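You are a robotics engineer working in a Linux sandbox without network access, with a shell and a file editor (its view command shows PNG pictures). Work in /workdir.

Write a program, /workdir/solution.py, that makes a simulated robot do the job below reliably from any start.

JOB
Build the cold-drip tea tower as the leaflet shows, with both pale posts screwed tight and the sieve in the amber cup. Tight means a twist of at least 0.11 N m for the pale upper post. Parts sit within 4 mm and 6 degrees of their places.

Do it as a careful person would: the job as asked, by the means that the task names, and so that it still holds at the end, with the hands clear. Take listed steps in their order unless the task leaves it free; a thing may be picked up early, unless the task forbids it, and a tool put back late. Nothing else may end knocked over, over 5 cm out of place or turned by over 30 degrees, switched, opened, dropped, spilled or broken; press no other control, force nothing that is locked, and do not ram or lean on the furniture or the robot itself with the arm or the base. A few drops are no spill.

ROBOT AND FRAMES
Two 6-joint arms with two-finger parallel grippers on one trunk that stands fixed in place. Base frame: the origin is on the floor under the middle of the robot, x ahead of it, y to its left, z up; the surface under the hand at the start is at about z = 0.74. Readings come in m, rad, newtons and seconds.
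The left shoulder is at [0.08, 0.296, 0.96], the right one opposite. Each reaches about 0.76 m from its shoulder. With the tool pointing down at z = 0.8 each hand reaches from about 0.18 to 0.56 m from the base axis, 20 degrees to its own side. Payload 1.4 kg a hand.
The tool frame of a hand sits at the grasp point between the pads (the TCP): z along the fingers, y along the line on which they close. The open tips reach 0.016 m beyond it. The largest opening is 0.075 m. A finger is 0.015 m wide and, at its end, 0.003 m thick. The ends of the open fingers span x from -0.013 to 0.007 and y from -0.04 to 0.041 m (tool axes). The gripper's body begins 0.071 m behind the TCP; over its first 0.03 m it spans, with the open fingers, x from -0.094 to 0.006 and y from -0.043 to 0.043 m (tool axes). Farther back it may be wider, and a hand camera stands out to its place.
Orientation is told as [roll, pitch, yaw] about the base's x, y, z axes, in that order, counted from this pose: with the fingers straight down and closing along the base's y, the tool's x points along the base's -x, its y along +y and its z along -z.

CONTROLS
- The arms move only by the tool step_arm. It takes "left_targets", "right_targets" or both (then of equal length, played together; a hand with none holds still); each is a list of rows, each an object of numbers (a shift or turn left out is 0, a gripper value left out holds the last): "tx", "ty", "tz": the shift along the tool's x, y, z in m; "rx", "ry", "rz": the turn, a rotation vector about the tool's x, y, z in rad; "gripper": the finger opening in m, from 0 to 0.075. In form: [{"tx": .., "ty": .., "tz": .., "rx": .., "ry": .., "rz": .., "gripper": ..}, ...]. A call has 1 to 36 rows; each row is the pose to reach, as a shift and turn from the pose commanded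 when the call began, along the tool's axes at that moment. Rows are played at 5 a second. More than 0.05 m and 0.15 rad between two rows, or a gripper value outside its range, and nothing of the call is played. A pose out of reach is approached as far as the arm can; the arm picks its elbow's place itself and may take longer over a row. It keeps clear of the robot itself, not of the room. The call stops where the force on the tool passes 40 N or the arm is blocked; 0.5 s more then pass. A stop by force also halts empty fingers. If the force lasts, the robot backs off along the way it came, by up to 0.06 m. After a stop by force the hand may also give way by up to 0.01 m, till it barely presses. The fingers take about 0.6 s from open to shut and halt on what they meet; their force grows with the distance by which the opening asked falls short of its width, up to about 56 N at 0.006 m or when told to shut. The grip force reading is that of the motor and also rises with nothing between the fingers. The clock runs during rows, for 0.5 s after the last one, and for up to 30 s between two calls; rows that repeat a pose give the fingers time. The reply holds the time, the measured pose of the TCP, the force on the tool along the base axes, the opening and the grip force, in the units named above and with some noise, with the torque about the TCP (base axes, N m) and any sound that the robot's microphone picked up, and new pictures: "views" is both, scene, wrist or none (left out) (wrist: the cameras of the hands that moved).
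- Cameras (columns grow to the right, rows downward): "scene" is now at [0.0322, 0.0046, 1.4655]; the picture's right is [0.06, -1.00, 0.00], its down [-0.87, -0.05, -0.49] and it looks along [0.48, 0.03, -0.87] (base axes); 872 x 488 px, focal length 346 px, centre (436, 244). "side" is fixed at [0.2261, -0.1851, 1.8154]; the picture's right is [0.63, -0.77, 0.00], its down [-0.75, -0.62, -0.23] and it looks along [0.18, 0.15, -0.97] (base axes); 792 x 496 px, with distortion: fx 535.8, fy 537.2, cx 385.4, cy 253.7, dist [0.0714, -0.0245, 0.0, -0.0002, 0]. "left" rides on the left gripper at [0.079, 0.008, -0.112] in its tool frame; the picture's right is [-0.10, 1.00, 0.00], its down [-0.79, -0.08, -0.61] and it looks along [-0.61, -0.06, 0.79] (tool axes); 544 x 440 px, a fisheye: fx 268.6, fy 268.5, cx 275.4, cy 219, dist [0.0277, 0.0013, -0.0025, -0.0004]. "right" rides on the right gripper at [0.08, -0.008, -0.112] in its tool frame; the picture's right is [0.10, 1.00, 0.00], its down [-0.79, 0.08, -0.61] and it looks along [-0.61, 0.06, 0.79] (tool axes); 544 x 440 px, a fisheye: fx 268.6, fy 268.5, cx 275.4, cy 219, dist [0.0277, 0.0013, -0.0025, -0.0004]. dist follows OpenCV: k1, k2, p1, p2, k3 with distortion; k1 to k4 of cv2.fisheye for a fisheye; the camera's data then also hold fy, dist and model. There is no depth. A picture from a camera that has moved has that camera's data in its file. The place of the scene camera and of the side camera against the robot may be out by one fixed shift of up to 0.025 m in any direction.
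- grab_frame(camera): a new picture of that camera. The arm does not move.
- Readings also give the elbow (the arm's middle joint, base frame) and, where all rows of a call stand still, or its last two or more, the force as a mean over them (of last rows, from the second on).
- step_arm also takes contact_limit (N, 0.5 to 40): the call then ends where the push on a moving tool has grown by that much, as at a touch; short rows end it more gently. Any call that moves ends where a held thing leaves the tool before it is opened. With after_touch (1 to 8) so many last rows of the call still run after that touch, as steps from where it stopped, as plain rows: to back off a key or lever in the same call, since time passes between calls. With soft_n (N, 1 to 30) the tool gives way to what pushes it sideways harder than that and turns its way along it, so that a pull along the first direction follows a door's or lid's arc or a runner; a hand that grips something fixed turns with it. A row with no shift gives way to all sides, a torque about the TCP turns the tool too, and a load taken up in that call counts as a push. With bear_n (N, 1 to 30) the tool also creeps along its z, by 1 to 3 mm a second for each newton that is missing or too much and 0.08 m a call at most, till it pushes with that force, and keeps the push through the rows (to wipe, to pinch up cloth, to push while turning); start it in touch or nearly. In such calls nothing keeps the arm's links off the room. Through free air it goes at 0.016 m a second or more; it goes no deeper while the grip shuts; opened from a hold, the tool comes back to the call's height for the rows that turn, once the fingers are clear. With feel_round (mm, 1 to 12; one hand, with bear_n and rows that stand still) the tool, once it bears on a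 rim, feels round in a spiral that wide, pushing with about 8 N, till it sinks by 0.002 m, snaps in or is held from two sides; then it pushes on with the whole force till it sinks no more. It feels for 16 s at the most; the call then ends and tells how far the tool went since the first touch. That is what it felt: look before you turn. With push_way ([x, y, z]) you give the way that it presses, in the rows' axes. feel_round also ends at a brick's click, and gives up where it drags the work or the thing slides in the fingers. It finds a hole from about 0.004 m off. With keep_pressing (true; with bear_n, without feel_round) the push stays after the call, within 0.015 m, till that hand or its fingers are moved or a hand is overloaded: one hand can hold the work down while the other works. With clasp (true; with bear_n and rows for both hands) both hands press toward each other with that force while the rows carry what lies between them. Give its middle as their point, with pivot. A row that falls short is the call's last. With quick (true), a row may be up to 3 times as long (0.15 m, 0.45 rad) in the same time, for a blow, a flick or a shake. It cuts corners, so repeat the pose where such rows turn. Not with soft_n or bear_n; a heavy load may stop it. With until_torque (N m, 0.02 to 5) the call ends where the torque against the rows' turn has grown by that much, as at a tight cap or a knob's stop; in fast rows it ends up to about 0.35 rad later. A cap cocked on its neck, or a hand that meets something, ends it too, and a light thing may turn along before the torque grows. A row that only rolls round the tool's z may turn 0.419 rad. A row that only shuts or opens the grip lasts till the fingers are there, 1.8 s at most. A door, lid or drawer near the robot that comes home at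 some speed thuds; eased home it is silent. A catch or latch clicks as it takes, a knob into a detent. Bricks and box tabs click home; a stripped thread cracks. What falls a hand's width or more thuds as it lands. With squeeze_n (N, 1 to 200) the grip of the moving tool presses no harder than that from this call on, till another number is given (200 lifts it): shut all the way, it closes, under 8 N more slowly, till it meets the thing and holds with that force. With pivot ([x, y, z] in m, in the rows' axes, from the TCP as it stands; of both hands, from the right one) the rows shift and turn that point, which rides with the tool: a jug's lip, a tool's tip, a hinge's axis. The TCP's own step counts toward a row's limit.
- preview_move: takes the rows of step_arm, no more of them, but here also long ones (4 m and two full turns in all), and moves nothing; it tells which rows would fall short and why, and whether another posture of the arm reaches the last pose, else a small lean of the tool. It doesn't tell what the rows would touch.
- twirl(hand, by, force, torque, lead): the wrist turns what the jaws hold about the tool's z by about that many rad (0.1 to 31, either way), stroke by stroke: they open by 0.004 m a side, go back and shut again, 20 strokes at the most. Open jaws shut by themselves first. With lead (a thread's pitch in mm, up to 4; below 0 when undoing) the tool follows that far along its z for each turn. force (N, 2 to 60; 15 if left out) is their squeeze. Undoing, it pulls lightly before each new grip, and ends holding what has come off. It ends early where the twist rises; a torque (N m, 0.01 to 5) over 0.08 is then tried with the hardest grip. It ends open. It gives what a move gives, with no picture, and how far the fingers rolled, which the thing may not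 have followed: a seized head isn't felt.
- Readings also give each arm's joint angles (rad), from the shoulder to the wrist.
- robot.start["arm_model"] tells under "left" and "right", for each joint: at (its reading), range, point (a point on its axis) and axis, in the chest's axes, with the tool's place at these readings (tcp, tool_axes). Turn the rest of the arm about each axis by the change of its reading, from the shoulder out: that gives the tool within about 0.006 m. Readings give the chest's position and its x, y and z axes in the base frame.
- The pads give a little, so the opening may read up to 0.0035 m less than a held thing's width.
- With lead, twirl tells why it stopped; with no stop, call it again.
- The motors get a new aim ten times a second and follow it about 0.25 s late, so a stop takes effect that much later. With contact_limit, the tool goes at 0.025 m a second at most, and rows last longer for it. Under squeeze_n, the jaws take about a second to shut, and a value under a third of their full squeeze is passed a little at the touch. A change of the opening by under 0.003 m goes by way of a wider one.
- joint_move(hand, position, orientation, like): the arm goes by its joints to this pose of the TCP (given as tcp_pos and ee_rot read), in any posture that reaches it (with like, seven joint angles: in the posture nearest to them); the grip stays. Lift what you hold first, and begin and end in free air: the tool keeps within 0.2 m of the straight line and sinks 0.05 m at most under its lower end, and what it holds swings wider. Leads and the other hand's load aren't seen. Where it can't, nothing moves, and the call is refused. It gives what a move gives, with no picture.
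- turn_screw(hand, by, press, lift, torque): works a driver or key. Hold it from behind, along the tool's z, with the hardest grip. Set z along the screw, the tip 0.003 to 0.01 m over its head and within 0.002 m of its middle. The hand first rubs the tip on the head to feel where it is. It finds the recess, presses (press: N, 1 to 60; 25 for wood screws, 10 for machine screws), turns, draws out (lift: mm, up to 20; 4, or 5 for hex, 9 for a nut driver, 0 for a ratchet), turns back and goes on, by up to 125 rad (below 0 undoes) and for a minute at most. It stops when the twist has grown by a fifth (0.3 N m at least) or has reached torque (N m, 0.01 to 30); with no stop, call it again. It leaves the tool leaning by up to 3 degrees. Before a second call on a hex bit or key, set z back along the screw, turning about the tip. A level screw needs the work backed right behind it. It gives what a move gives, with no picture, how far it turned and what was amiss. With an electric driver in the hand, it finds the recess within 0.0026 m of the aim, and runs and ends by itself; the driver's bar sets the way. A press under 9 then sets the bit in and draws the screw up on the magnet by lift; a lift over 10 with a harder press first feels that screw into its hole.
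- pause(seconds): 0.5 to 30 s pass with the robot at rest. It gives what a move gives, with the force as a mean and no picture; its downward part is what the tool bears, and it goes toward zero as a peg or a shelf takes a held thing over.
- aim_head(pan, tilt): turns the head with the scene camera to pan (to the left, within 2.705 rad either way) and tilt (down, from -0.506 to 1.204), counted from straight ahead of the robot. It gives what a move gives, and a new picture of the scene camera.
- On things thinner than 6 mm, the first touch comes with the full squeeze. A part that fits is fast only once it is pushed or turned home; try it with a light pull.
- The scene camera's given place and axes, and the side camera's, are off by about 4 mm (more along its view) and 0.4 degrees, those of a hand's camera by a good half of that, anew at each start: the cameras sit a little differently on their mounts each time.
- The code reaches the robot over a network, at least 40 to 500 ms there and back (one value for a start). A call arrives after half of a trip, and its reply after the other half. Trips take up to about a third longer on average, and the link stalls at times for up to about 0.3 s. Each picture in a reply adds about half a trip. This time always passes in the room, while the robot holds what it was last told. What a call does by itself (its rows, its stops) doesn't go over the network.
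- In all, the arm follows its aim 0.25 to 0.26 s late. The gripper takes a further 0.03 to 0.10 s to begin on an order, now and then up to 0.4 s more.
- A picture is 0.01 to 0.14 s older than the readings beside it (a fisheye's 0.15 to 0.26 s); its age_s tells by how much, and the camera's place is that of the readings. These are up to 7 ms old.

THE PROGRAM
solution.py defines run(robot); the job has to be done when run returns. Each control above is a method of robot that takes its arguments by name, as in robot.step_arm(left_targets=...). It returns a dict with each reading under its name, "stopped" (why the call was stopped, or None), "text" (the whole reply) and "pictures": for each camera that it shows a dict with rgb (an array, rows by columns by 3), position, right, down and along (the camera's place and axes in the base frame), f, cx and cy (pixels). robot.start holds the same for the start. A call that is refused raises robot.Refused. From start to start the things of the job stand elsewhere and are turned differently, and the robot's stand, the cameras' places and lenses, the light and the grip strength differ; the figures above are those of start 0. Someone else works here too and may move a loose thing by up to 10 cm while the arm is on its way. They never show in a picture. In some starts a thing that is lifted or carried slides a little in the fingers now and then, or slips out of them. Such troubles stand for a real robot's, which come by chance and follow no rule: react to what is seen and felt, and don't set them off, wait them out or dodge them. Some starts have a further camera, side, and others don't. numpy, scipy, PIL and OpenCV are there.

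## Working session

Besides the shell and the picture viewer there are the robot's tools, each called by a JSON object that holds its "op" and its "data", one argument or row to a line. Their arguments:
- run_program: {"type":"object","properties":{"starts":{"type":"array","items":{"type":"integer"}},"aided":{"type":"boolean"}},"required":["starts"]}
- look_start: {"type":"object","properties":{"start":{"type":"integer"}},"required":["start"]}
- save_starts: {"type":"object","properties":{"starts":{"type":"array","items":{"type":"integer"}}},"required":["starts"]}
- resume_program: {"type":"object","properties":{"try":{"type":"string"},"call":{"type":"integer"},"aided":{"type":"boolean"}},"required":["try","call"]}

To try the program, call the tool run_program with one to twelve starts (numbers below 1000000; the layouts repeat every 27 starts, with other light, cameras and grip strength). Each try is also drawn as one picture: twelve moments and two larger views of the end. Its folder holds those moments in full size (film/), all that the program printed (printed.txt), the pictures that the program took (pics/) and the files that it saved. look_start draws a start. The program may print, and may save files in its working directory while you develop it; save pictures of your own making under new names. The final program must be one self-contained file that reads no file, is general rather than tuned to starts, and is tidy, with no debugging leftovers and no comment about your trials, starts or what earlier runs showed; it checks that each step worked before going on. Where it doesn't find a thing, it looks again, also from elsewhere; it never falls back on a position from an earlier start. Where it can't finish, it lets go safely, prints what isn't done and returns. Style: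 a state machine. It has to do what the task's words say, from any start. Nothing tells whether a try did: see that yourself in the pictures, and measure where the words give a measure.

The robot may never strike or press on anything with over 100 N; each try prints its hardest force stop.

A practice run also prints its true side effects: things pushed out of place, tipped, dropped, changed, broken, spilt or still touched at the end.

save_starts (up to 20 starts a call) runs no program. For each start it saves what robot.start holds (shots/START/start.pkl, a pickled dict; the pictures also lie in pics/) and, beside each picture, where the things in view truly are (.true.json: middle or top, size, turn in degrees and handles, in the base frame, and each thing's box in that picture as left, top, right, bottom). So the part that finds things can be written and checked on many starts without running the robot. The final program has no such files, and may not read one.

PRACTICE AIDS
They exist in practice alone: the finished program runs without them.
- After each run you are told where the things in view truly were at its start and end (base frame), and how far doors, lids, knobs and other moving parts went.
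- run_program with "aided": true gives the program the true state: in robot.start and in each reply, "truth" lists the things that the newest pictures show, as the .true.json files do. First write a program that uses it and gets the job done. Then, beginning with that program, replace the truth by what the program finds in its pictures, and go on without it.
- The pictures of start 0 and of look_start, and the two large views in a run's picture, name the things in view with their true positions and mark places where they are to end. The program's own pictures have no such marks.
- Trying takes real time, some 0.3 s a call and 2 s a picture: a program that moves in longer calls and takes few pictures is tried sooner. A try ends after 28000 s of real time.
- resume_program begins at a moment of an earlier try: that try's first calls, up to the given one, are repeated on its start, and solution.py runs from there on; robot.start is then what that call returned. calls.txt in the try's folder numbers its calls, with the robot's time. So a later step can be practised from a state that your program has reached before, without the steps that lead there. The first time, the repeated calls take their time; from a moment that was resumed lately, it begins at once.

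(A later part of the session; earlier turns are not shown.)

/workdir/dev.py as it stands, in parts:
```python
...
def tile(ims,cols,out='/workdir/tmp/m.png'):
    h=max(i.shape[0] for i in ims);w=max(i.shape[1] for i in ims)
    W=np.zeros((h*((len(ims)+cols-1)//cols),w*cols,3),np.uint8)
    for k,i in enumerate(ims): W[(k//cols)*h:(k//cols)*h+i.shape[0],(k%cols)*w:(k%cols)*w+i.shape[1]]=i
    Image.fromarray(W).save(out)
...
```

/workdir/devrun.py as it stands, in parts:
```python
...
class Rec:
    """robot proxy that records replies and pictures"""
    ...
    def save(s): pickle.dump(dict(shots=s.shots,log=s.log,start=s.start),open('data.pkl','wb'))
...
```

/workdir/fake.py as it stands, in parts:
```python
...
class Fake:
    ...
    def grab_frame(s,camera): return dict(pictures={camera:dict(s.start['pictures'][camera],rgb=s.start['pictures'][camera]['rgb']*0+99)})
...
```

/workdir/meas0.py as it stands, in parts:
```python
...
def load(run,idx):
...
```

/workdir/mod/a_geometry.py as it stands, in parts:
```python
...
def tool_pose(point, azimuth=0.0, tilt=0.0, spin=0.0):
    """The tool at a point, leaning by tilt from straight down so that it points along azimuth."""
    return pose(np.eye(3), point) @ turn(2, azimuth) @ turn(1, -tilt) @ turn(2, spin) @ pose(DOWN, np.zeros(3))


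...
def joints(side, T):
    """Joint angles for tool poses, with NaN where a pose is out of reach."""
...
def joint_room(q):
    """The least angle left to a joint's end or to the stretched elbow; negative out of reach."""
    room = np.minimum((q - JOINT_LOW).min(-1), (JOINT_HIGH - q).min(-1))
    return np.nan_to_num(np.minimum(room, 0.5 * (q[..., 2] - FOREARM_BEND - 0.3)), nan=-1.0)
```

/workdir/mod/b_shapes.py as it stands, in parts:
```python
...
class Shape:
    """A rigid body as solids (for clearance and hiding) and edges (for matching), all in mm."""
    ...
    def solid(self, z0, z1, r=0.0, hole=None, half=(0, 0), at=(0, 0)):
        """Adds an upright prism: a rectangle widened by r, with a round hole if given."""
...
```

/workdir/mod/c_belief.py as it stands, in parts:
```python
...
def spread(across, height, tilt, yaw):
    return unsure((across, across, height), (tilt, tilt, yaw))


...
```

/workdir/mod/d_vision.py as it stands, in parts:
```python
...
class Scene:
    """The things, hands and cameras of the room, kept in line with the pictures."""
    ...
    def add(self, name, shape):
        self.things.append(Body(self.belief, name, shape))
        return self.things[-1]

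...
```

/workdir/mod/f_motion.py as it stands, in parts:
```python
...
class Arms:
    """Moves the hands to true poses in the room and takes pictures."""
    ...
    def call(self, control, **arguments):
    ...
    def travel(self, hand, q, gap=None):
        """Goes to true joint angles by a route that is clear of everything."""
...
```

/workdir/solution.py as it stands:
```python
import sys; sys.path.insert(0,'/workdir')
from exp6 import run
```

View /workdir/tmp/m.png

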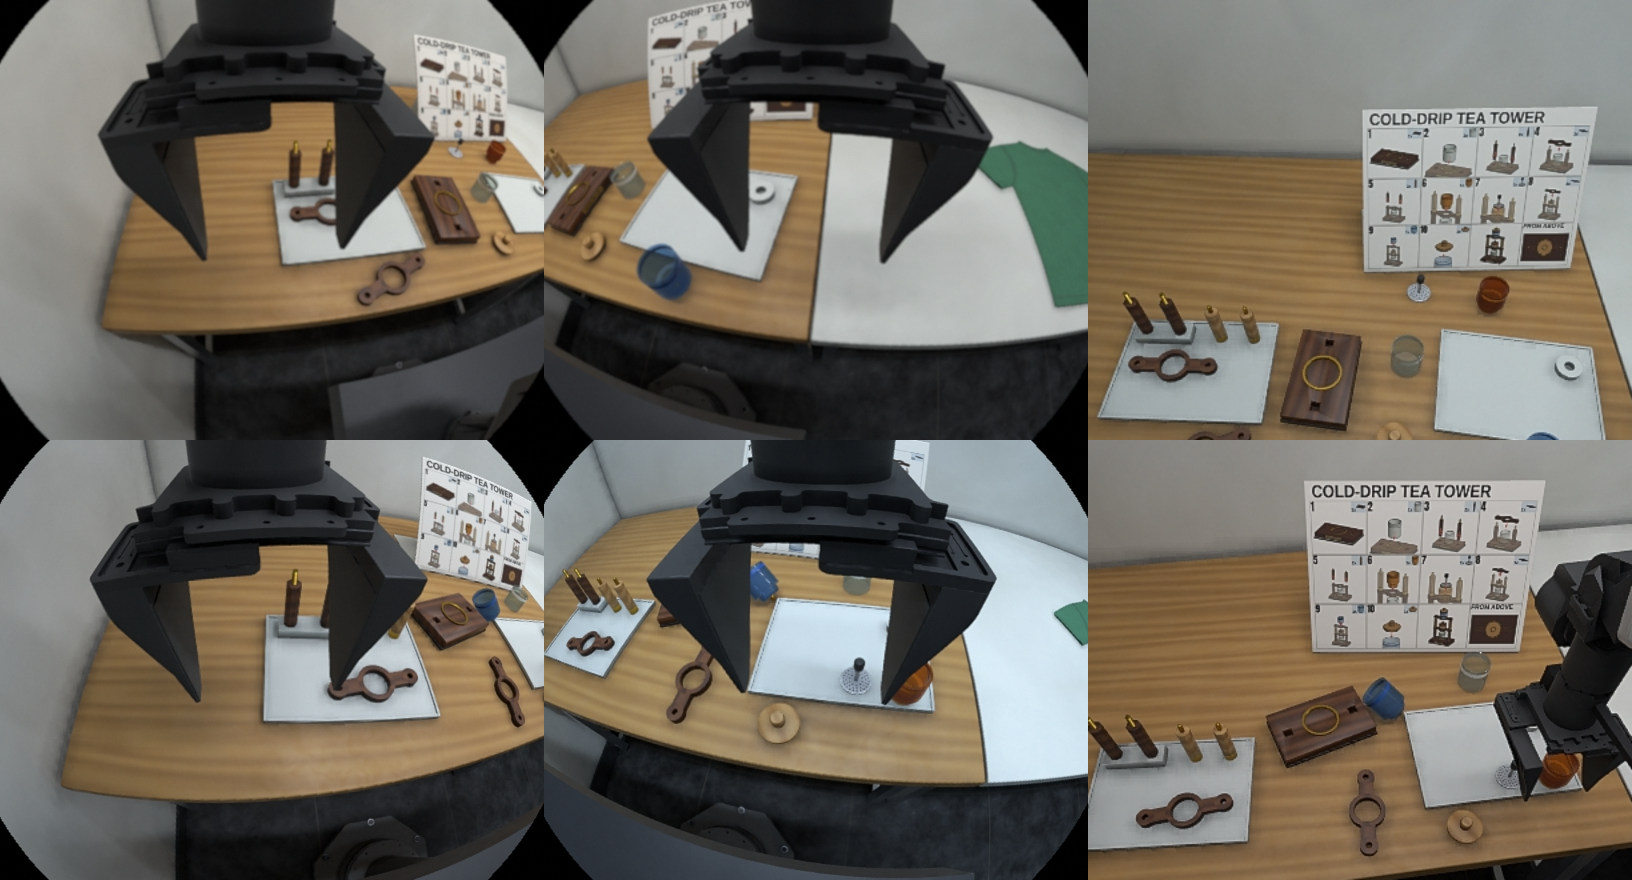

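```bash
cd /workdir; ls start0/pics shots/0/pics; python3 -c "
import json
d=json.load(open('shots/0/pics/'+[f for f in __import__('os').listdir('shots/0/pics') if 'scene.true' in f][0])); print(d.keys()); print(d['things'][0]); print([k for k in d if k!='things'], [d[k] for k in d if k!='things'])
import glob
for k in range(27):
  for f in glob.glob(f'shots/{k}/pics/*.true.json'):
    for t in json.load(open(f))['things']:
      if 'leaflet' in t['name']: print(k,t)
" | cut -c1-330; cat start0/pics/000_scene.json | head -40 | tr -d ' \n' | cut -c1-600
```

```text
shots/0/pics:
000_left.json
000_left.png
000_left.true.json
000_right.json
000_right.png
000_right.true.json
000_scene.json
000_scene.png
000_scene.true.json
000_side.json
000_side.png
000_side.true.json

start0/pics:
000_left.json
000_left.png
000_right.json
000_right.png
000_scene.json
000_scene.png
000_side.json
000_side.png
dict_keys(['time_s', 'things'])
{'name': 'tower plinth', 'centre': [0.559, 0.062, 0.755], 'size': [0.176, 0.11, 0.03], 'yaw': 113.0, 'tilt': 0, 'foot_top_z': [0.74, 0.77], 'box': [386, 174, 464, 230]}
['time_s'] [0.0]
7 {'name': 'tower leaflet', 'centre': [0.676, 0.003, 0.873], 'size': [0.42, 0.193, 0.265], 'yaw': -86.0, 'tilt': 0, 'foot_top_z': [0.74, 1.005], 'box': [319, 308, 561, 510]}
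7 {'name': 'tower leaflet', 'centre': [0.676, 0.003, 0.873], 'size': [0.42, 0.193, 0.265], 'yaw': -86.0, 'tilt': 0, 'foot_top_z': [0.74, 1.005], 'box': [383, 56, 564, 185]}
7 {'name': 'tower leaflet', 'centre': [0.676, 0.003, 0.873], 'size': [0.42, 0.193, 0.265], 'yaw': -86.0, 'tilt': 0, 'foot_top_z': [0.74, 1.005], 'box': [112, 258, 373, 427]}
7 {'name': 'tower leaflet', 'centre': [0.676, 0.003, 0.873], 'size': [0.42, 0.193, 0.265], 'yaw': -86.0, 'tilt': 0, 'foot_top_z': [0.74, 1.005], 'box': [49, 242, 268, 415]}
15 {'name': 'tower leaflet', 'centre': [0.687, -0.212, 0.873], 'size': [0.42, 0.193, 0.265], 'yaw': -86.0, 'tilt': 0, 'foot_top_z': [0.74, 1.005], 'box': [380, -5, 669, 145]}
15 {'name': 'tower leaflet', 'centre': [0.687, -0.212, 0.873], 'size': [0.42, 0.193, 0.265], 'yaw': -86.0, 'tilt': 0, 'foot_top_z': [0.74, 1.005], 'box': [349, 0, 552, 143]}
15 {'name': 'tower leaflet', 'centre': [0.687, -0.212, 0.873], 'size': [0.42, 0.193, 0.265], 'yaw': -86.0, 'tilt': 0, 'foot_top_z': [0.74, 1.005], 'box': [156, 247, 417, 411]}
15 {'name': 'tower leaflet', 'centre': [0.687, -0.212, 0.873], 'size': [0.42, 0.193, 0.265], 'yaw': -86.0, 'tilt': 0, 'foot_top_z': [0.74, 1.005], 'box': [-24, 257, 152, 434]}
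16 {'name': 'tower leaflet', 'centre': [0.686, -0.193, 0.873], 'size': [0.42, 0.193, 0.265], 'yaw': -95.0, 'tilt': 0, 'foot_top_z': [0.74, 1.005], 'box': [441, 244, 594, 477]}
16 {'name': 'tower leaflet', 'centre': [0.686, -0.193, 0.873], 'size': [0.42, 0.193, 0.265], 'yaw': -95.0, 'tilt': 0, 'foot_top_z': [0.74, 1.005], 'box': [389, 20, 557, 149]}
16 {'name': 'tower leaflet', 'centre': [0.686, -0.193, 0.873], 'size': [0.42, 0.193, 0.265], 'yaw': -95.0, 'tilt': 0, 'foot_top_z': [0.74, 1.005], 'box': [97, 249, 398, 438]}
16 {'name': 'tower leaflet', 'centre': [0.686, -0.193, 0.873], 'size': [0.42, 0.193, 0.265], 'yaw': -95.0, 'tilt': 0, 'foot_top_z': [0.74, 1.005], 'box': [-37, 256, 148, 430]}
22 {'name': 'tower leaflet', 'centre': [0.779, -0.144, 0.873], 'size': [0.42, 0.193, 0.265], 'yaw': -91.0, 'tilt': 0, 'foot_top_z': [0.74, 1.005], 'box': [440, -6, 787, 182]}
22 {'name': 'tower leaflet', 'centre': [0.779, -0.144, 0.873], 'size': [0.42, 0.193, 0.265], 'yaw': -91.0, 'tilt': 0, 'foot_top_z': [0.74, 1.005], 'box': [449, 14, 674, 174]}
22 {'name': 'tower leaflet', 'centre': [0.779, -0.144, 0.873], 'size': [0.42, 0.193, 0.265], 'yaw': -91.0, 'tilt': 0, 'foot_top_z': [0.74, 1.005], 'box': [145, 265, 406, 422]}
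22 {'name': 'tower leaflet', 'centre': [0.779, -0.144, 0.873], 'size': [0.42, 0.193, 0.265], 'yaw': -91.0, 'tilt': 0, 'foot_top_z': [0.74, 1.005], 'box': [4, 290, 167, 441]}
{"position":[0.0322,0.0046,1.4655],"right":[0.0585,-0.9983,0.0],"down":[-0.8725,-0.0511,-0.4859],"along":[0.485,0.0284,-0.874],"f":345.8,"cx":436.0,"cy":244.0,"age_s":0.03}
```

```bash
cd /workdir
python3 - <<'E'
import pickle,numpy as np
A=[]
for k in range(27):
    s=pickle.load(open(f'/workdir/shots/{k}/start.pkl','rb')); A.append(np.r_[s['left_tcp_pos'],s['right_tcp_pos'],s['head pan, tilt'],s['left_ee_rot'],s['right_ee_rot'],s['chest position']])
np.set_printoptions(precision=2,suppress=True,linewidth=200); print(np.min(A,0)); print(np.max(A,0))
E
cat > exp7.py <<'E'
from devkit import *
def run(robot):
    rec=Rec(robot)
    try: work(rec)
    finally: rec.save()
def work(rec):
    sc=Scene(rec.start); arms=Arms(rec,sc)
    sc.add('unknown',Shape().solid(740,880,half=(400,800),at=(560,0)).solid(740,1010,half=(150,400),at=(730,-150))).put(np.eye(4),spread(0,0,0,0))
    arms.call('aim_head',pan=0.08,tilt=1.0)
    for n,(x,y,z,az,tilt) in enumerate([(.26,.45,1.0,-.45,.4),(.42,.2,.97,-.2,.15)]):
        for s,h in sc.hands.items():
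            q=joints(s,tool_pose((x,y*SIDE[s],z),az*SIDE[s],tilt)); arms.travel(h,q)
        arms.call('pause',seconds=.5); rec.tag=n
        for c in ('scene','left','right')[n:]: rec.grab_frame(camera=c)
E
sed -i 's/exp6/exp7/' solution.py; python3 - <<'E'
from dev import *
for x,y,z,az,tilt in [(.26,.45,1.0,-.45,.4),(.42,.2,.97,-.2,.15),(.3,.48,1.02,-.45,.4)]: q=joints('left',tool_pose((x,y,z),az,tilt)); print(q,joint_room(q))
E
```

```text
[ 0.2   0.03  0.96  0.26 -0.44  0.96 -0.25  0.95 -0.01 -0.01 -0.01 -0.01 -0.01 -0.01 -0.   -0.    0.96]
[0.36 0.52 1.03 0.37 0.   1.03 0.14 1.2  0.01 0.01 0.01 0.01 0.01 0.01 0.   0.   0.96]
[ 0.73 -0.16  1.88  1.26 -0.37 -1.15] 0.22681216936856052
[-0.27  0.43  1.33  1.24  0.01  0.07] 0.253935022948377
[ 0.72  0.03  1.62  1.32 -0.37 -1.14] 0.16663539287976437
```

{"op": "run_program", "data": {
  "starts": [0,1,2,4,6,7,8,10,13,14,15,20],
  "aided": true
}}

```text
start 0: the program ran to its end; ended at 20 s after 12 calls; force stops 0; side effects: none; picture: runs/020_start0/film.png
truly, at the start (base frame, m): tower plinth middle [0.559, 0.062, 0.755], turned 113.0 degrees; dark lower post middle [0.531, 0.427, 0.811], turned -90.0 degrees; dark lower post middle [0.531, 0.367, 0.811], turned -90.0 degrees; wooden yoke middle [0.29, 0.253, 0.746], turned -103.0 degrees; wooden yoke middle [0.701, 0.307, 0.746], turned 91.0 degrees; glass beaker middle [0.595, -0.122, 0.769], turned 115.0 degrees; amber brewing cup middle [0.321, -0.096, 0.77], turned -152.0 degrees; steel sieve middle [0.617, -0.259, 0.765], turned 74.0 degrees; blue water flask middle [0.433, -0.284, 0.776], turned 86.0 degrees; wooden flask lid middle [0.351, 0.105, 0.754], turned -153.0 degrees; pale upper post middle [0.531, 0.297, 0.795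], turned 90.0 degrees; pale upper post middle [0.531, 0.237, 0.795], turned 90.0 degrees; post board middle [0.466, 0.332, 0.753], turned -90.0 degrees; glassware board middle [0.466, -0.208, 0.75], turned -90.0 degrees
truly, at the end (base frame, m): tower plinth middle [0.559, 0.062, 0.755], turned 113.0 degrees; dark lower post middle [0.531, 0.427, 0.811], turned -90.0 degrees; dark lower post middle [0.531, 0.367, 0.811], turned -90.0 degrees; wooden yoke middle [0.29, 0.253, 0.746], turned -103.0 degrees; wooden yoke middle [0.701, 0.307, 0.746], turned 91.0 degrees; glass beaker middle [0.595, -0.122, 0.769], turned 115.0 degrees; amber brewing cup middle [0.321, -0.096, 0.77], turned -152.0 degrees; steel sieve middle [0.617, -0.259, 0.765], turned 74.0 degrees; blue water flask middle [0.433, -0.284, 0.776], turned 86.0 degrees; wooden flask lid middle [0.351, 0.105, 0.754], turned -153.0 degrees; pale upper post middle [0.531, 0.297, 0.795], turned 90.0 degrees; pale upper post middle [0.531, 0.237, 0.795], turned 90.0 degrees; glassware board middle [0.466, -0.208, 0.75], turned -90.0 degrees; post board middle [0.466, 0.332, 0.753], turned -90.0 degrees; tower leaflet middle [0.81, -0.151, 0.873], turned -75.0 degrees

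start 1: the program ran to its end; ended at 17 s after 12 calls; force stops 0; side effects: none; picture: runs/020_start1/film.png
truly, at the start (base frame, m): tower plinth middle [0.556, 0.113, 0.755], turned 23.0 degrees; dark lower post middle [0.515, 0.492, 0.811], turned -103.0 degrees; dark lower post middle [0.501, 0.434, 0.811], turned -103.0 degrees; wooden yoke middle [0.324, 0.177, 0.746], turned 88.0 degrees; wooden yoke middle [0.431, 0.421, 0.754], turned 78.0 degrees; glass beaker middle [0.33, 0.045, 0.769], turned 70.0 degrees; amber brewing cup middle [0.64, -0.079, 0.77], turned -12.0 degrees; steel sieve middle [0.444, -0.245, 0.773], turned 74.0 degrees; blue water flask middle [0.522, -0.327, 0.776], turned -167.0 degrees; wooden flask lid middle [0.335, -0.125, 0.754], turned 73.0 degrees; pale upper post middle [0.485, 0.366, 0.795], turned 77.0 degrees; pale upper post middle [0.472, 0.307, 0.795], turned 77.0 degrees; glassware board middle [0.466, -0.158, 0.75], turned -90.0 degrees; post board middle [0.43, 0.414, 0.753], turned -103.0 degrees
truly, at the end (base frame, m): tower plinth middle [0.556, 0.113, 0.755], turned 23.0 degrees; dark lower post middle [0.515, 0.492, 0.811], turned -103.0 degrees; dark lower post middle [0.501, 0.434, 0.811], turned -103.0 degrees; wooden yoke middle [0.324, 0.177, 0.746], turned 88.0 degrees; wooden yoke middle [0.431, 0.421, 0.754], turned 78.0 degrees; glass beaker middle [0.33, 0.045, 0.769], turned 70.0 degrees; amber brewing cup middle [0.64, -0.079, 0.77], turned -12.0 degrees; steel sieve middle [0.444, -0.245, 0.773], turned 74.0 degrees; blue water flask middle [0.522, -0.327, 0.776], turned -167.0 degrees; wooden flask lid middle [0.335, -0.125, 0.754], turned 73.0 degrees; pale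 upper post middle [0.485, 0.366, 0.795], turned 77.0 degrees; pale upper post middle [0.472, 0.307, 0.795], turned 77.0 degrees; glassware board middle [0.466, -0.158, 0.75], turned -90.0 degrees; post board middle [0.43, 0.414, 0.753], turned -103.0 degrees; tower leaflet middle [0.802, -0.121, 0.873], turned -95.0 degrees

start 2: the program ran to its end; ended at 18 s after 12 calls; force stops 0; side effects: none; picture: runs/020_start2/film.png
truly, at the start (base frame, m): tower plinth middle [0.453, 0.105, 0.755], turned -6.0 degrees; dark lower post middle [0.531, 0.427, 0.811], turned -90.0 degrees; dark lower post middle [0.531, 0.367, 0.811], turned -90.0 degrees; wooden yoke middle [0.318, 0.283, 0.746], turned -67.0 degrees; wooden yoke middle [0.466, 0.367, 0.754], turned -90.0 degrees; glass beaker middle [0.49, -0.038, 0.769], turned 168.0 degrees; amber brewing cup middle [0.627, -0.198, 0.77], turned 14.0 degrees; steel sieve middle [0.656, -0.066, 0.765], turned 5.0 degrees; blue water flask middle [0.311, -0.23, 0.776], turned 30.0 degrees; wooden flask lid middle [0.347, -0.017, 0.754], turned -136.0 degrees; pale upper post middle [0.531, 0.297, 0.795], turned 90.0 degrees; pale upper post middle [0.531, 0.237, 0.795], turned 90.0 degrees; glassware board middle [0.451, -0.227, 0.75], turned -97.0 degrees; post board middle [0.466, 0.332, 0.753], turned -90.0 degrees
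truly, at the end (base frame, m): tower plinth middle [0.453, 0.105, 0.755], turned -6.0 degrees; dark lower post middle [0.531, 0.427, 0.811], turned -90.0 degrees; dark lower post middle [0.531, 0.367, 0.811], turned -90.0 degrees; wooden yoke middle [0.318, 0.283, 0.746], turned -67.0 degrees; wooden yoke middle [0.466, 0.367, 0.754], turned -90.0 degrees; glass beaker middle [0.49, -0.038, 0.769], turned 168.0 degrees; amber brewing cup middle [0.627, -0.198, 0.77], turned 14.0 degrees; steel sieve middle [0.656, -0.066, 0.765], turned 5.0 degrees; blue water flask middle [0.311, -0.23, 0.776], turned 30.0 degrees; wooden flask lid middle [0.347, -0.017, 0.754], turned -136.0 degrees; pale upper post middle [0.531, 0.297, 0.795], turned 90.0 degrees; pale upper post middle [0.531, 0.237, 0.795], turned 90.0 degrees; glassware board middle [0.451, -0.227, 0.75], turned -97.0 degrees; post board middle [0.466, 0.332, 0.753], turned -90.0 degrees; tower leaflet middle [0.812, -0.16, 0.873], turned -86.0 degrees

start 4: the program ran to its end; ended at 15 s after 12 calls; force stops 0; side effects: none; picture: runs/020_start4/film.png
truly, at the start (base frame, m): tower plinth middle [0.37, 0.025, 0.755], turned 0.0 degrees; dark lower post middle [0.47, 0.349, 0.811], turned -105.0 degrees; dark lower post middle [0.455, 0.291, 0.811], turned -105.0 degrees; wooden yoke middle [0.315, 0.255, 0.754], turned -105.0 degrees; wooden yoke middle [0.392, 0.307, 0.754], turned -105.0 degrees; glass beaker middle [0.416, -0.329, 0.777], turned -39.0 degrees; amber brewing cup middle [0.359, -0.422, 0.77], turned 155.0 degrees; steel sieve middle [0.599, -0.148, 0.765], turned 25.0 degrees; blue water flask middle [0.485, -0.085, 0.776], turned 86.0 degrees;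 wooden flask lid middle [0.587, -0.236, 0.754], turned 125.0 degrees; pale upper post middle [0.438, 0.223, 0.795], turned 75.0 degrees; pale upper post middle [0.423, 0.165, 0.795], turned 75.0 degrees; post board middle [0.384, 0.273, 0.753], turned -105.0 degrees; glassware board middle [0.416, -0.258, 0.75], turned -90.0 degrees
truly, at the end (base frame, m): tower plinth middle [0.37, 0.025, 0.755], turned 0.0 degrees; dark lower post middle [0.47, 0.349, 0.811], turned -105.0 degrees; dark lower post middle [0.455, 0.291, 0.811], turned -105.0 degrees; wooden yoke middle [0.315, 0.255, 0.754], turned -105.0 degrees; wooden yoke middle [0.392, 0.307, 0.754], turned -105.0 degrees; glass beaker middle [0.416, -0.329, 0.777], turned -39.0 degrees; amber brewing cup middle [0.359, -0.422, 0.77], turned 155.0 degrees; steel sieve middle [0.599, -0.148, 0.765], turned 25.0 degrees; blue water flask middle [0.485, -0.085, 0.776], turned 86.0 degrees; wooden flask lid middle [0.587, -0.236, 0.754], turned 125.0 degrees; pale upper post middle [0.438, 0.223, 0.795], turned 75.0 degrees; pale upper post middle [0.423, 0.165, 0.795], turned 75.0 degrees; glassware board middle [0.416, -0.258, 0.75], turned -90.0 degrees; post board middle [0.384, 0.273, 0.753], turned -105.0 degrees; tower leaflet middle [0.758, -0.229, 0.873], turned -86.0 degrees

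start 6: the program ran to its end; ended at 17 s after 12 calls; force stops 0; side effects: none; picture: runs/020_start6/film.png
truly, at the start (base frame, m): tower plinth middle [0.449, 0.016, 0.755], turned -91.0 degrees; dark lower post middle [0.453, 0.39, 0.811], turned -90.0 degrees; dark lower post middle [0.452, 0.33, 0.811], turned -90.0 degrees; wooden yoke middle [0.365, 0.299, 0.754], turned 96.0 degrees; wooden yoke middle [0.604, 0.203, 0.746], turned 60.0 degrees; glass beaker middle [0.332, 0.076, 0.769], turned -149.0 degrees; amber brewing cup middle [0.305, -0.035, 0.77], turned 75.0 degrees; steel sieve middle [0.263, -0.132, 0.765], turned 90.0 degrees; blue water flask middle [0.561, -0.234, 0.776], turned -26.0 degrees; wooden flask lid middle [0.47, -0.247, 0.762], turned -78.0 degrees; pale upper post middle [0.452, 0.26, 0.795], turned 90.0 degrees; pale upper post middle [0.452, 0.2, 0.795], turned 90.0 degrees; glassware board middle [0.416, -0.258, 0.75], turned -90.0 degrees; post board middle [0.387, 0.296, 0.753], turned -90.0 degrees
truly, at the end (base frame, m): tower plinth middle [0.449, 0.016, 0.755], turned -91.0 degrees; dark lower post middle [0.453, 0.39, 0.811], turned -90.0 degrees; dark lower post middle [0.452, 0.33, 0.811], turned -90.0 degrees; wooden yoke middle [0.365, 0.299, 0.754], turned 96.0 degrees; wooden yoke middle [0.604, 0.203, 0.746], turned 60.0 degrees; glass beaker middle [0.332, 0.076, 0.769], turned -149.0 degrees; amber brewing cup middle [0.305, -0.035, 0.77], turned 75.0 degrees; steel sieve middle [0.263, -0.132, 0.765], turned 90.0 degrees; blue water flask middle [0.561, -0.234, 0.776], turned -26.0 degrees; wooden flask lid middle [0.47, -0.247, 0.762], turned -78.0 degrees; pale upper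 post middle [0.452, 0.26, 0.795], turned 90.0 degrees; pale upper post middle [0.452, 0.2, 0.795], turned 90.0 degrees; glassware board middle [0.416, -0.258, 0.75], turned -90.0 degrees; post board middle [0.387, 0.296, 0.753], turned -90.0 degrees; tower leaflet middle [0.751, -0.133, 0.873], turned -87.0 degrees

start 7: the program ran to its end; ended at 21 s after 12 calls; force stops 0; side effects: none; picture: runs/020_start7/film.png
truly, at the start (base frame, m): tower plinth middle [0.278, 0.173, 0.755], turned 85.0 degrees; dark lower post middle [0.425, 0.527, 0.811], turned -100.0 degrees; dark lower post middle [0.415, 0.468, 0.811], turned -100.0 degrees; wooden yoke middle [0.593, 0.459, 0.746], turned -85.0 degrees; wooden yoke middle [0.351, 0.479, 0.754], turned -100.0 degrees; glass beaker middle [0.497, 0.13, 0.769], turned 69.0 degrees; amber brewing cup middle [0.246, -0.034, 0.77], turned -159.0 degrees; steel sieve middle [0.347, 0.005, 0.773], turned 67.0 degrees; blue water flask middle [0.454, -0.313, 0.768], turned -4.0 degrees; wooden flask lid middle [0.223, -0.209, 0.754], turned -165.0 degrees; pale upper post middle [0.402, 0.399, 0.795], turned 80.0 degrees; pale upper post middle [0.392, 0.34, 0.795], turned 80.0 degrees; glassware board middle [0.372, -0.103, 0.75], turned -92.0 degrees; post board middle [0.345, 0.445, 0.753], turned -100.0 degrees; tower leaflet middle [0.676, 0.003, 0.873], turned -86.0 degrees
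truly, at the end (base frame, m): tower plinth middle [0.278, 0.173, 0.755], turned 85.0 degrees; dark lower post middle [0.425, 0.527, 0.811], turned -100.0 degrees; dark lower post middle [0.415, 0.468, 0.811], turned -100.0 degrees; wooden yoke middle [0.593, 0.459, 0.746], turned -85.0 degrees; wooden yoke middle [0.351, 0.479, 0.754], turned -100.0 degrees; glass beaker middle [0.497, 0.13, 0.769], turned 69.0 degrees; amber brewing cup middle [0.246, -0.034, 0.77], turned -159.0 degrees; steel sieve middle [0.347, 0.005, 0.773], turned 67.0 degrees; blue water flask middle [0.454, -0.313, 0.768], turned -4.0 degrees; wooden flask lid middle [0.223, -0.209, 0.754], turned -165.0 degrees; pale upper post middle [0.402, 0.399, 0.795], turned 80.0 degrees; pale upper post middle [0.392, 0.34, 0.795], turned 80.0 degrees; glassware board middle [0.372, -0.103, 0.75], turned -92.0 degrees; post board middle [0.345, 0.445, 0.753], turned -100.0 degrees; tower leaflet middle [0.676, 0.003, 0.873], turned -86.0 degrees

start 8: the program ran to its end; ended at 18 s after 12 calls; force stops 0; side effects: none; picture: runs/020_start8/film.png
truly, at the start (base frame, m): tower plinth middle [0.549, 0.006, 0.755], turned 98.0 degrees; dark lower post middle [0.511, 0.362, 0.811], turned -89.0 degrees; dark lower post middle [0.513, 0.302, 0.811], turned -89.0 degrees; wooden yoke middle [0.387, 0.229, 0.754], turned -89.0 degrees; wooden yoke middle [0.448, 0.301, 0.754], turned -89.0 degrees; glass beaker middle [0.329, -0.134, 0.769], turned -13.0 degrees; amber brewing cup middle [0.44, -0.303, 0.778], turned -82.0 degrees; steel sieve middle [0.589, -0.326, 0.765], turned -82.0 degrees; blue water flask middle [0.44, -0.389, 0.787], turned -26.0 degrees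; wooden flask lid middle [0.356, 0.027, 0.754], turned 8.0 degrees; pale upper post middle [0.514, 0.232, 0.795], turned 91.0 degrees; pale upper post middle [0.515, 0.172, 0.795], turned 91.0 degrees; glassware board middle [0.466, -0.258, 0.75], turned -90.0 degrees; post board middle [0.448, 0.266, 0.753], turned -89.0 degrees
truly, at the end (base frame, m): tower plinth middle [0.549, 0.006, 0.755], turned 98.0 degrees; dark lower post middle [0.511, 0.362, 0.811], turned -89.0 degrees; dark lower post middle [0.513, 0.302, 0.811], turned -89.0 degrees; wooden yoke middle [0.387, 0.229, 0.754], turned -89.0 degrees; wooden yoke middle [0.448, 0.301, 0.754], turned -89.0 degrees; glass beaker middle [0.329, -0.134, 0.769], turned -13.0 degrees; amber brewing cup middle [0.44, -0.303, 0.778], turned -82.0 degrees; steel sieve middle [0.589, -0.326, 0.765], turned -82.0 degrees; blue water flask middle [0.44, -0.389, 0.787], turned -26.0 degrees; wooden flask lid middle [0.356, 0.027, 0.754], turned 8.0 degrees; pale upper post middle [0.514, 0.232, 0.795], turned 91.0 degrees; pale upper post middle [0.515, 0.172, 0.795], turned 91.0 degrees; glassware board middle [0.466, -0.258, 0.75], turned -90.0 degrees; post board middle [0.448, 0.266, 0.753], turned -89.0 degrees; tower leaflet middle [0.779, -0.221, 0.873], turned -104.0 degrees

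start 10: the program ran to its end; ended at 17 s after 12 calls; force stops 0; side effects: none; picture: runs/020_start10/film.png
truly, at the start (base frame, m): tower plinth middle [0.554, -0.019, 0.755], turned 107.0 degrees; dark lower post middle [0.529, 0.334, 0.811], turned -94.0 degrees; dark lower post middle [0.524, 0.274, 0.811], turned -94.0 degrees; wooden yoke middle [0.375, -0.078, 0.746], turned 174.0 degrees; wooden yoke middle [0.412, 0.215, 0.754], turned 95.0 degrees; glass beaker middle [0.626, -0.318, 0.769], turned -119.0 degrees; amber brewing cup middle [0.39, -0.394, 0.778], turned -93.0 degrees; steel sieve middle [0.404, -0.326, 0.773], turned 7.0 degrees; blue water flask middle [0.575, -0.144, 0.771], turned -26.0 degrees; wooden flask lid middle [0.325, -0.229, 0.754], turned 32.0 degrees; pale upper post middle [0.519, 0.204, 0.795], turned 86.0 degrees; pale upper post middle [0.514, 0.144, 0.795], turned 86.0 degrees; glassware board middle [0.466, -0.308, 0.75], turned -90.0 degrees; post board middle [0.456, 0.244, 0.753], turned -94.0 degrees
truly, at the end (base frame, m): tower plinth middle [0.554, -0.019, 0.755], turned 107.0 degrees; dark lower post middle [0.529, 0.334, 0.811], turned -94.0 degrees; dark lower post middle [0.524, 0.274, 0.811], turned -94.0 degrees; wooden yoke middle [0.375, -0.078, 0.746], turned 174.0 degrees; wooden yoke middle [0.412, 0.215, 0.754], turned 95.0 degrees; glass beaker middle [0.626, -0.318, 0.769], turned -119.0 degrees; amber brewing cup middle [0.39, -0.394, 0.778], turned -93.0 degrees; steel sieve middle [0.404, -0.326, 0.773], turned 7.0 degrees; blue water flask middle [0.575, -0.144, 0.771], turned -26.0 degrees; wooden flask lid middle [0.325, -0.229, 0.754], turned 32.0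 degrees; pale upper post middle [0.519, 0.204, 0.795], turned 86.0 degrees; pale upper post middle [0.514, 0.144, 0.795], turned 86.0 degrees; post board middle [0.456, 0.244, 0.753], turned -94.0 degrees; glassware board middle [0.466, -0.308, 0.75], turned -90.0 degrees; tower leaflet middle [0.812, -0.239, 0.873], turned -98.0 degrees

start 13: the program ran to its end; ended at 16 s after 12 calls; force stops 0; side effects: none; picture: runs/020_start13/film.png
truly, at the start (base frame, m): tower plinth middle [0.493, 0.188, 0.755], turned -13.0 degrees; dark lower post middle [0.481, 0.527, 0.811], turned -90.0 degrees; dark lower post middle [0.481, 0.467, 0.811], turned -90.0 degrees; wooden yoke middle [0.354, 0.397, 0.754], turned -90.0 degrees; wooden yoke middle [0.535, 0.683, 0.746], turned -179.0 degrees; glass beaker middle [0.47, -0.088, 0.777], turned 84.0 degrees; amber brewing cup middle [0.341, 0.084, 0.77], turned -150.0 degrees; steel sieve middle [0.276, 0.227, 0.765], turned 10.0 degrees; blue water flask middle [0.277, -0.027, 0.776], turned -66.0 degrees; wooden flask lid middle [0.348, -0.2, 0.762], turned -20.0 degrees; pale upper post middle [0.481, 0.397, 0.795], turned 90.0 degrees; pale upper post middle [0.481, 0.337, 0.795], turned 90.0 degrees; glassware board middle [0.408, -0.113, 0.75], turned -86.0 degrees; post board middle [0.416, 0.432, 0.753], turned -90.0 degrees
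truly, at the end (base frame, m): tower plinth middle [0.493, 0.188, 0.755], turned -13.0 degrees; dark lower post middle [0.481, 0.527, 0.811], turned -90.0 degrees; dark lower post middle [0.481, 0.467, 0.811], turned -90.0 degrees; wooden yoke middle [0.354, 0.397, 0.754], turned -90.0 degrees; wooden yoke middle [0.535, 0.683, 0.746], turned -179.0 degrees; glass beaker middle [0.47, -0.088, 0.777], turned 84.0 degrees; amber brewing cup middle [0.341, 0.084, 0.77], turned -150.0 degrees; steel sieve middle [0.276, 0.227, 0.765], turned 10.0 degrees; blue water flask middle [0.277, -0.027, 0.776], turned -66.0 degrees; wooden flask lid middle [0.348, -0.2, 0.762], turned -20.0 degrees; pale upper post middle [0.481, 0.397, 0.795], turned 90.0 degrees; pale upper post middle [0.481, 0.337, 0.795], turned 90.0 degrees; glassware board middle [0.408, -0.113, 0.75], turned -86.0 degrees; post board middle [0.416, 0.432, 0.753], turned -90.0 degrees; tower leaflet middle [0.757, 0.029, 0.873], turned -83.0 degrees

start 14: the program ran to its end; ended at 18 s after 12 calls; force stops 0; side effects: none; picture: runs/020_start14/film.png
truly, at the start (base frame, m): tower plinth middle [0.347, 0.115, 0.755], turned 2.0 degrees; dark lower post middle [0.466, 0.449, 0.811], turned -100.0 degrees; dark lower post middle [0.455, 0.39, 0.811], turned -100.0 degrees; wooden yoke middle [0.657, 0.198, 0.746], turned -104.0 degrees; wooden yoke middle [0.391, 0.401, 0.754], turned -100.0 degrees; glass beaker middle [0.287, -0.02, 0.769], turned 41.0 degrees; amber brewing cup middle [0.568, 0.022, 0.77], turned 44.0 degrees; steel sieve middle [0.485, -0.371, 0.765], turned -150.0 degrees; blue water flask middle [0.402, -0.42, 0.769], turned 1.0 degrees;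 wooden flask lid middle [0.542, -0.115, 0.756], turned 102.0 degrees; pale upper post middle [0.443, 0.321, 0.795], turned 80.0 degrees; pale upper post middle [0.433, 0.262, 0.795], turned 80.0 degrees; glassware board middle [0.416, -0.208, 0.75], turned -90.0 degrees; post board middle [0.385, 0.367, 0.753], turned -100.0 degrees
truly, at the end (base frame, m): tower plinth middle [0.347, 0.115, 0.755], turned 2.0 degrees; dark lower post middle [0.466, 0.449, 0.811], turned -100.0 degrees; dark lower post middle [0.455, 0.39, 0.811], turned -100.0 degrees; wooden yoke middle [0.657, 0.198, 0.746], turned -104.0 degrees; wooden yoke middle [0.391, 0.401, 0.754], turned -100.0 degrees; glass beaker middle [0.287, -0.02, 0.769], turned 41.0 degrees; amber brewing cup middle [0.568, 0.022, 0.77], turned 44.0 degrees; steel sieve middle [0.485, -0.371, 0.765], turned -150.0 degrees; blue water flask middle [0.402, -0.42, 0.769], turned 1.0 degrees; wooden flask lid middle [0.542, -0.115, 0.756], turned 102.0 degrees; pale upper post middle [0.443, 0.321, 0.795], turned 80.0 degrees; pale upper post middle [0.433, 0.262, 0.795], turned 80.0 degrees; glassware board middle [0.416, -0.208, 0.75], turned -90.0 degrees; post board middle [0.385, 0.367, 0.753], turned -100.0 degrees; tower leaflet middle [0.765, -0.125, 0.873], turned -95.0 degrees

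start 15: the program ran to its end; ended at 16 s after 12 calls; force stops 0; side effects: none; picture: runs/020_start15/film.png
truly, at the start (base frame, m): tower plinth middle [0.427, -0.036, 0.755], turned -67.0 degrees; dark lower post middle [0.431, 0.327, 0.811], turned -90.0 degrees; dark lower post middle [0.431, 0.267, 0.811], turned -90.0 degrees; wooden yoke middle [0.191, 0.177, 0.746], turned 108.0 degrees; wooden yoke middle [0.366, 0.267, 0.754], turned -90.0 degrees; glass beaker middle [0.262, -0.369, 0.777], turned -77.0 degrees; amber brewing cup middle [0.514, -0.232, 0.77], turned -125.0 degrees; steel sieve middle [0.523, -0.45, 0.765], turned 68.0 degrees; blue water flask middle [0.205, -0.115, 0.768], turned 86.0 degrees; wooden flask lid middle [0.367, -0.469, 0.756], turned -88.0 degrees; pale upper post middle [0.431, 0.197, 0.795], turned 90.0 degrees; pale upper post middle [0.431, 0.137, 0.795], turned 90.0 degrees; glassware board middle [0.308, -0.313, 0.75], turned -81.0 degrees; post board middle [0.366, 0.232, 0.753], turned -90.0 degrees; tower leaflet middle [0.687, -0.212, 0.873], turned -86.0 degrees
truly, at the end (base frame, m): tower plinth middle [0.427, -0.036, 0.755], turned -67.0 degrees; dark lower post middle [0.431, 0.327, 0.811], turned -90.0 degrees; dark lower post middle [0.431, 0.267, 0.811], turned -90.0 degrees; wooden yoke middle [0.191, 0.177, 0.746], turned 108.0 degrees; wooden yoke middle [0.366, 0.267, 0.754], turned -90.0 degrees; glass beaker middle [0.262, -0.369, 0.777], turned -77.0 degrees; amber brewing cup middle [0.514, -0.232, 0.77], turned -125.0 degrees; steel sieve middle [0.523, -0.45, 0.765], turned 68.0 degrees; blue water flask middle [0.205, -0.115, 0.768], turned 86.0 degrees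; wooden flask lid middle [0.367, -0.469, 0.756], turned -88.0 degrees; pale upper post middle [0.431, 0.197, 0.795], turned 90.0 degrees; pale upper post middle [0.431, 0.137, 0.795], turned 90.0 degrees; post board middle [0.366, 0.232, 0.753], turned -90.0 degrees; glassware board middle [0.308, -0.313, 0.75], turned -81.0 degrees; tower leaflet middle [0.687, -0.212, 0.873], turned -86.0 degrees

start 20: the program ran to its end; ended at 20 s after 12 calls; force stops 0; side effects: none; picture: runs/020_start20/film.png
truly, at the start (base frame, m): tower plinth middle [0.578, 0.009, 0.755], turned 79.0 degrees; dark lower post middle [0.56, 0.369, 0.811], turned -86.0 degrees; dark lower post middle [0.564, 0.309, 0.811], turned -86.0 degrees; wooden yoke middle [0.441, 0.336, 0.756], turned -165.0 degrees; wooden yoke middle [0.503, 0.455, 0.746], turned 0.0 degrees; glass beaker middle [0.383, 0.022, 0.769], turned -158.0 degrees; amber brewing cup middle [0.468, -0.269, 0.778], turned 101.0 degrees; steel sieve middle [0.657, -0.198, 0.765], turned 55.0 degrees; blue water flask middle [0.55, -0.165, 0.784], turned 101.0 degrees; wooden flask lid middle [0.453, -0.347, 0.762], turned -174.0 degrees; pale upper post middle [0.569, 0.239, 0.795], turned 94.0 degrees; pale upper post middle [0.573, 0.179, 0.795], turned 94.0 degrees; glassware board middle [0.501, -0.249, 0.75], turned -96.0 degrees; post board middle [0.501, 0.27, 0.753], turned -86.0 degrees
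truly, at the end (base frame, m): tower plinth middle [0.578, 0.009, 0.755], turned 79.0 degrees; dark lower post middle [0.56, 0.369, 0.811], turned -86.0 degrees; dark lower post middle [0.564, 0.309, 0.811], turned -86.0 degrees; wooden yoke middle [0.441, 0.336, 0.756], turned -165.0 degrees; wooden yoke middle [0.503, 0.455, 0.746], turned 0.0 degrees; glass beaker middle [0.383, 0.022, 0.769], turned -158.0 degrees; amber brewing cup middle [0.468, -0.269, 0.778], turned 101.0 degrees; steel sieve middle [0.657, -0.198, 0.765], turned 55.0 degrees; blue water flask middle [0.55, -0.165, 0.784], turned 101.0 degrees; wooden flask lid middle [0.453, -0.347, 0.762], turned -174.0 degrees; pale upper post middle [0.569, 0.239, 0.795], turned 94.0 degrees; pale upper post middle [0.573, 0.179, 0.795], turned 94.0 degrees; glassware board middle [0.501, -0.249, 0.75], turned -96.0 degrees; post board middle [0.501, 0.27, 0.753], turned -86.0 degrees
```

```bash
cd /workdir; cat > leaflets.py <<'E'
LEAF={0:(.81,-.151,-75),1:(.802,-.121,-95),2:(.812,-.16,-86),4:(.758,-.229,-86),6:(.751,-.133,-87),7:(.676,.003,-86),8:(.779,-.221,-104),10:(.812,-.239,-98),13:(.757,.029,-83),14:(.765,-.125,-95),15:(.687,-.212,-86),9:(.805,-.179,-99),16:(.686,-.193,-95),22:(.779,-.144,-91)}
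E
python3 - <<'E'
from dev import *
ims=[]
for k in (13,15):
    D=pickle.load(open(f'runs/020_start{k}/data.pkl','rb'))
    for s in D['shots']:
        im=s['pic']['rgb']; ims.append(cv2.resize(im[20:460,160:704],(408,330),interpolation=cv2.INTER_AREA) if s['cam']=='scene' else cv2.resize(im[::-1,::-1],(408,330),interpolation=cv2.INTER_AREA))
tile(ims[:4]+ims[5:9],4)
E
```

```text
(no output)
```

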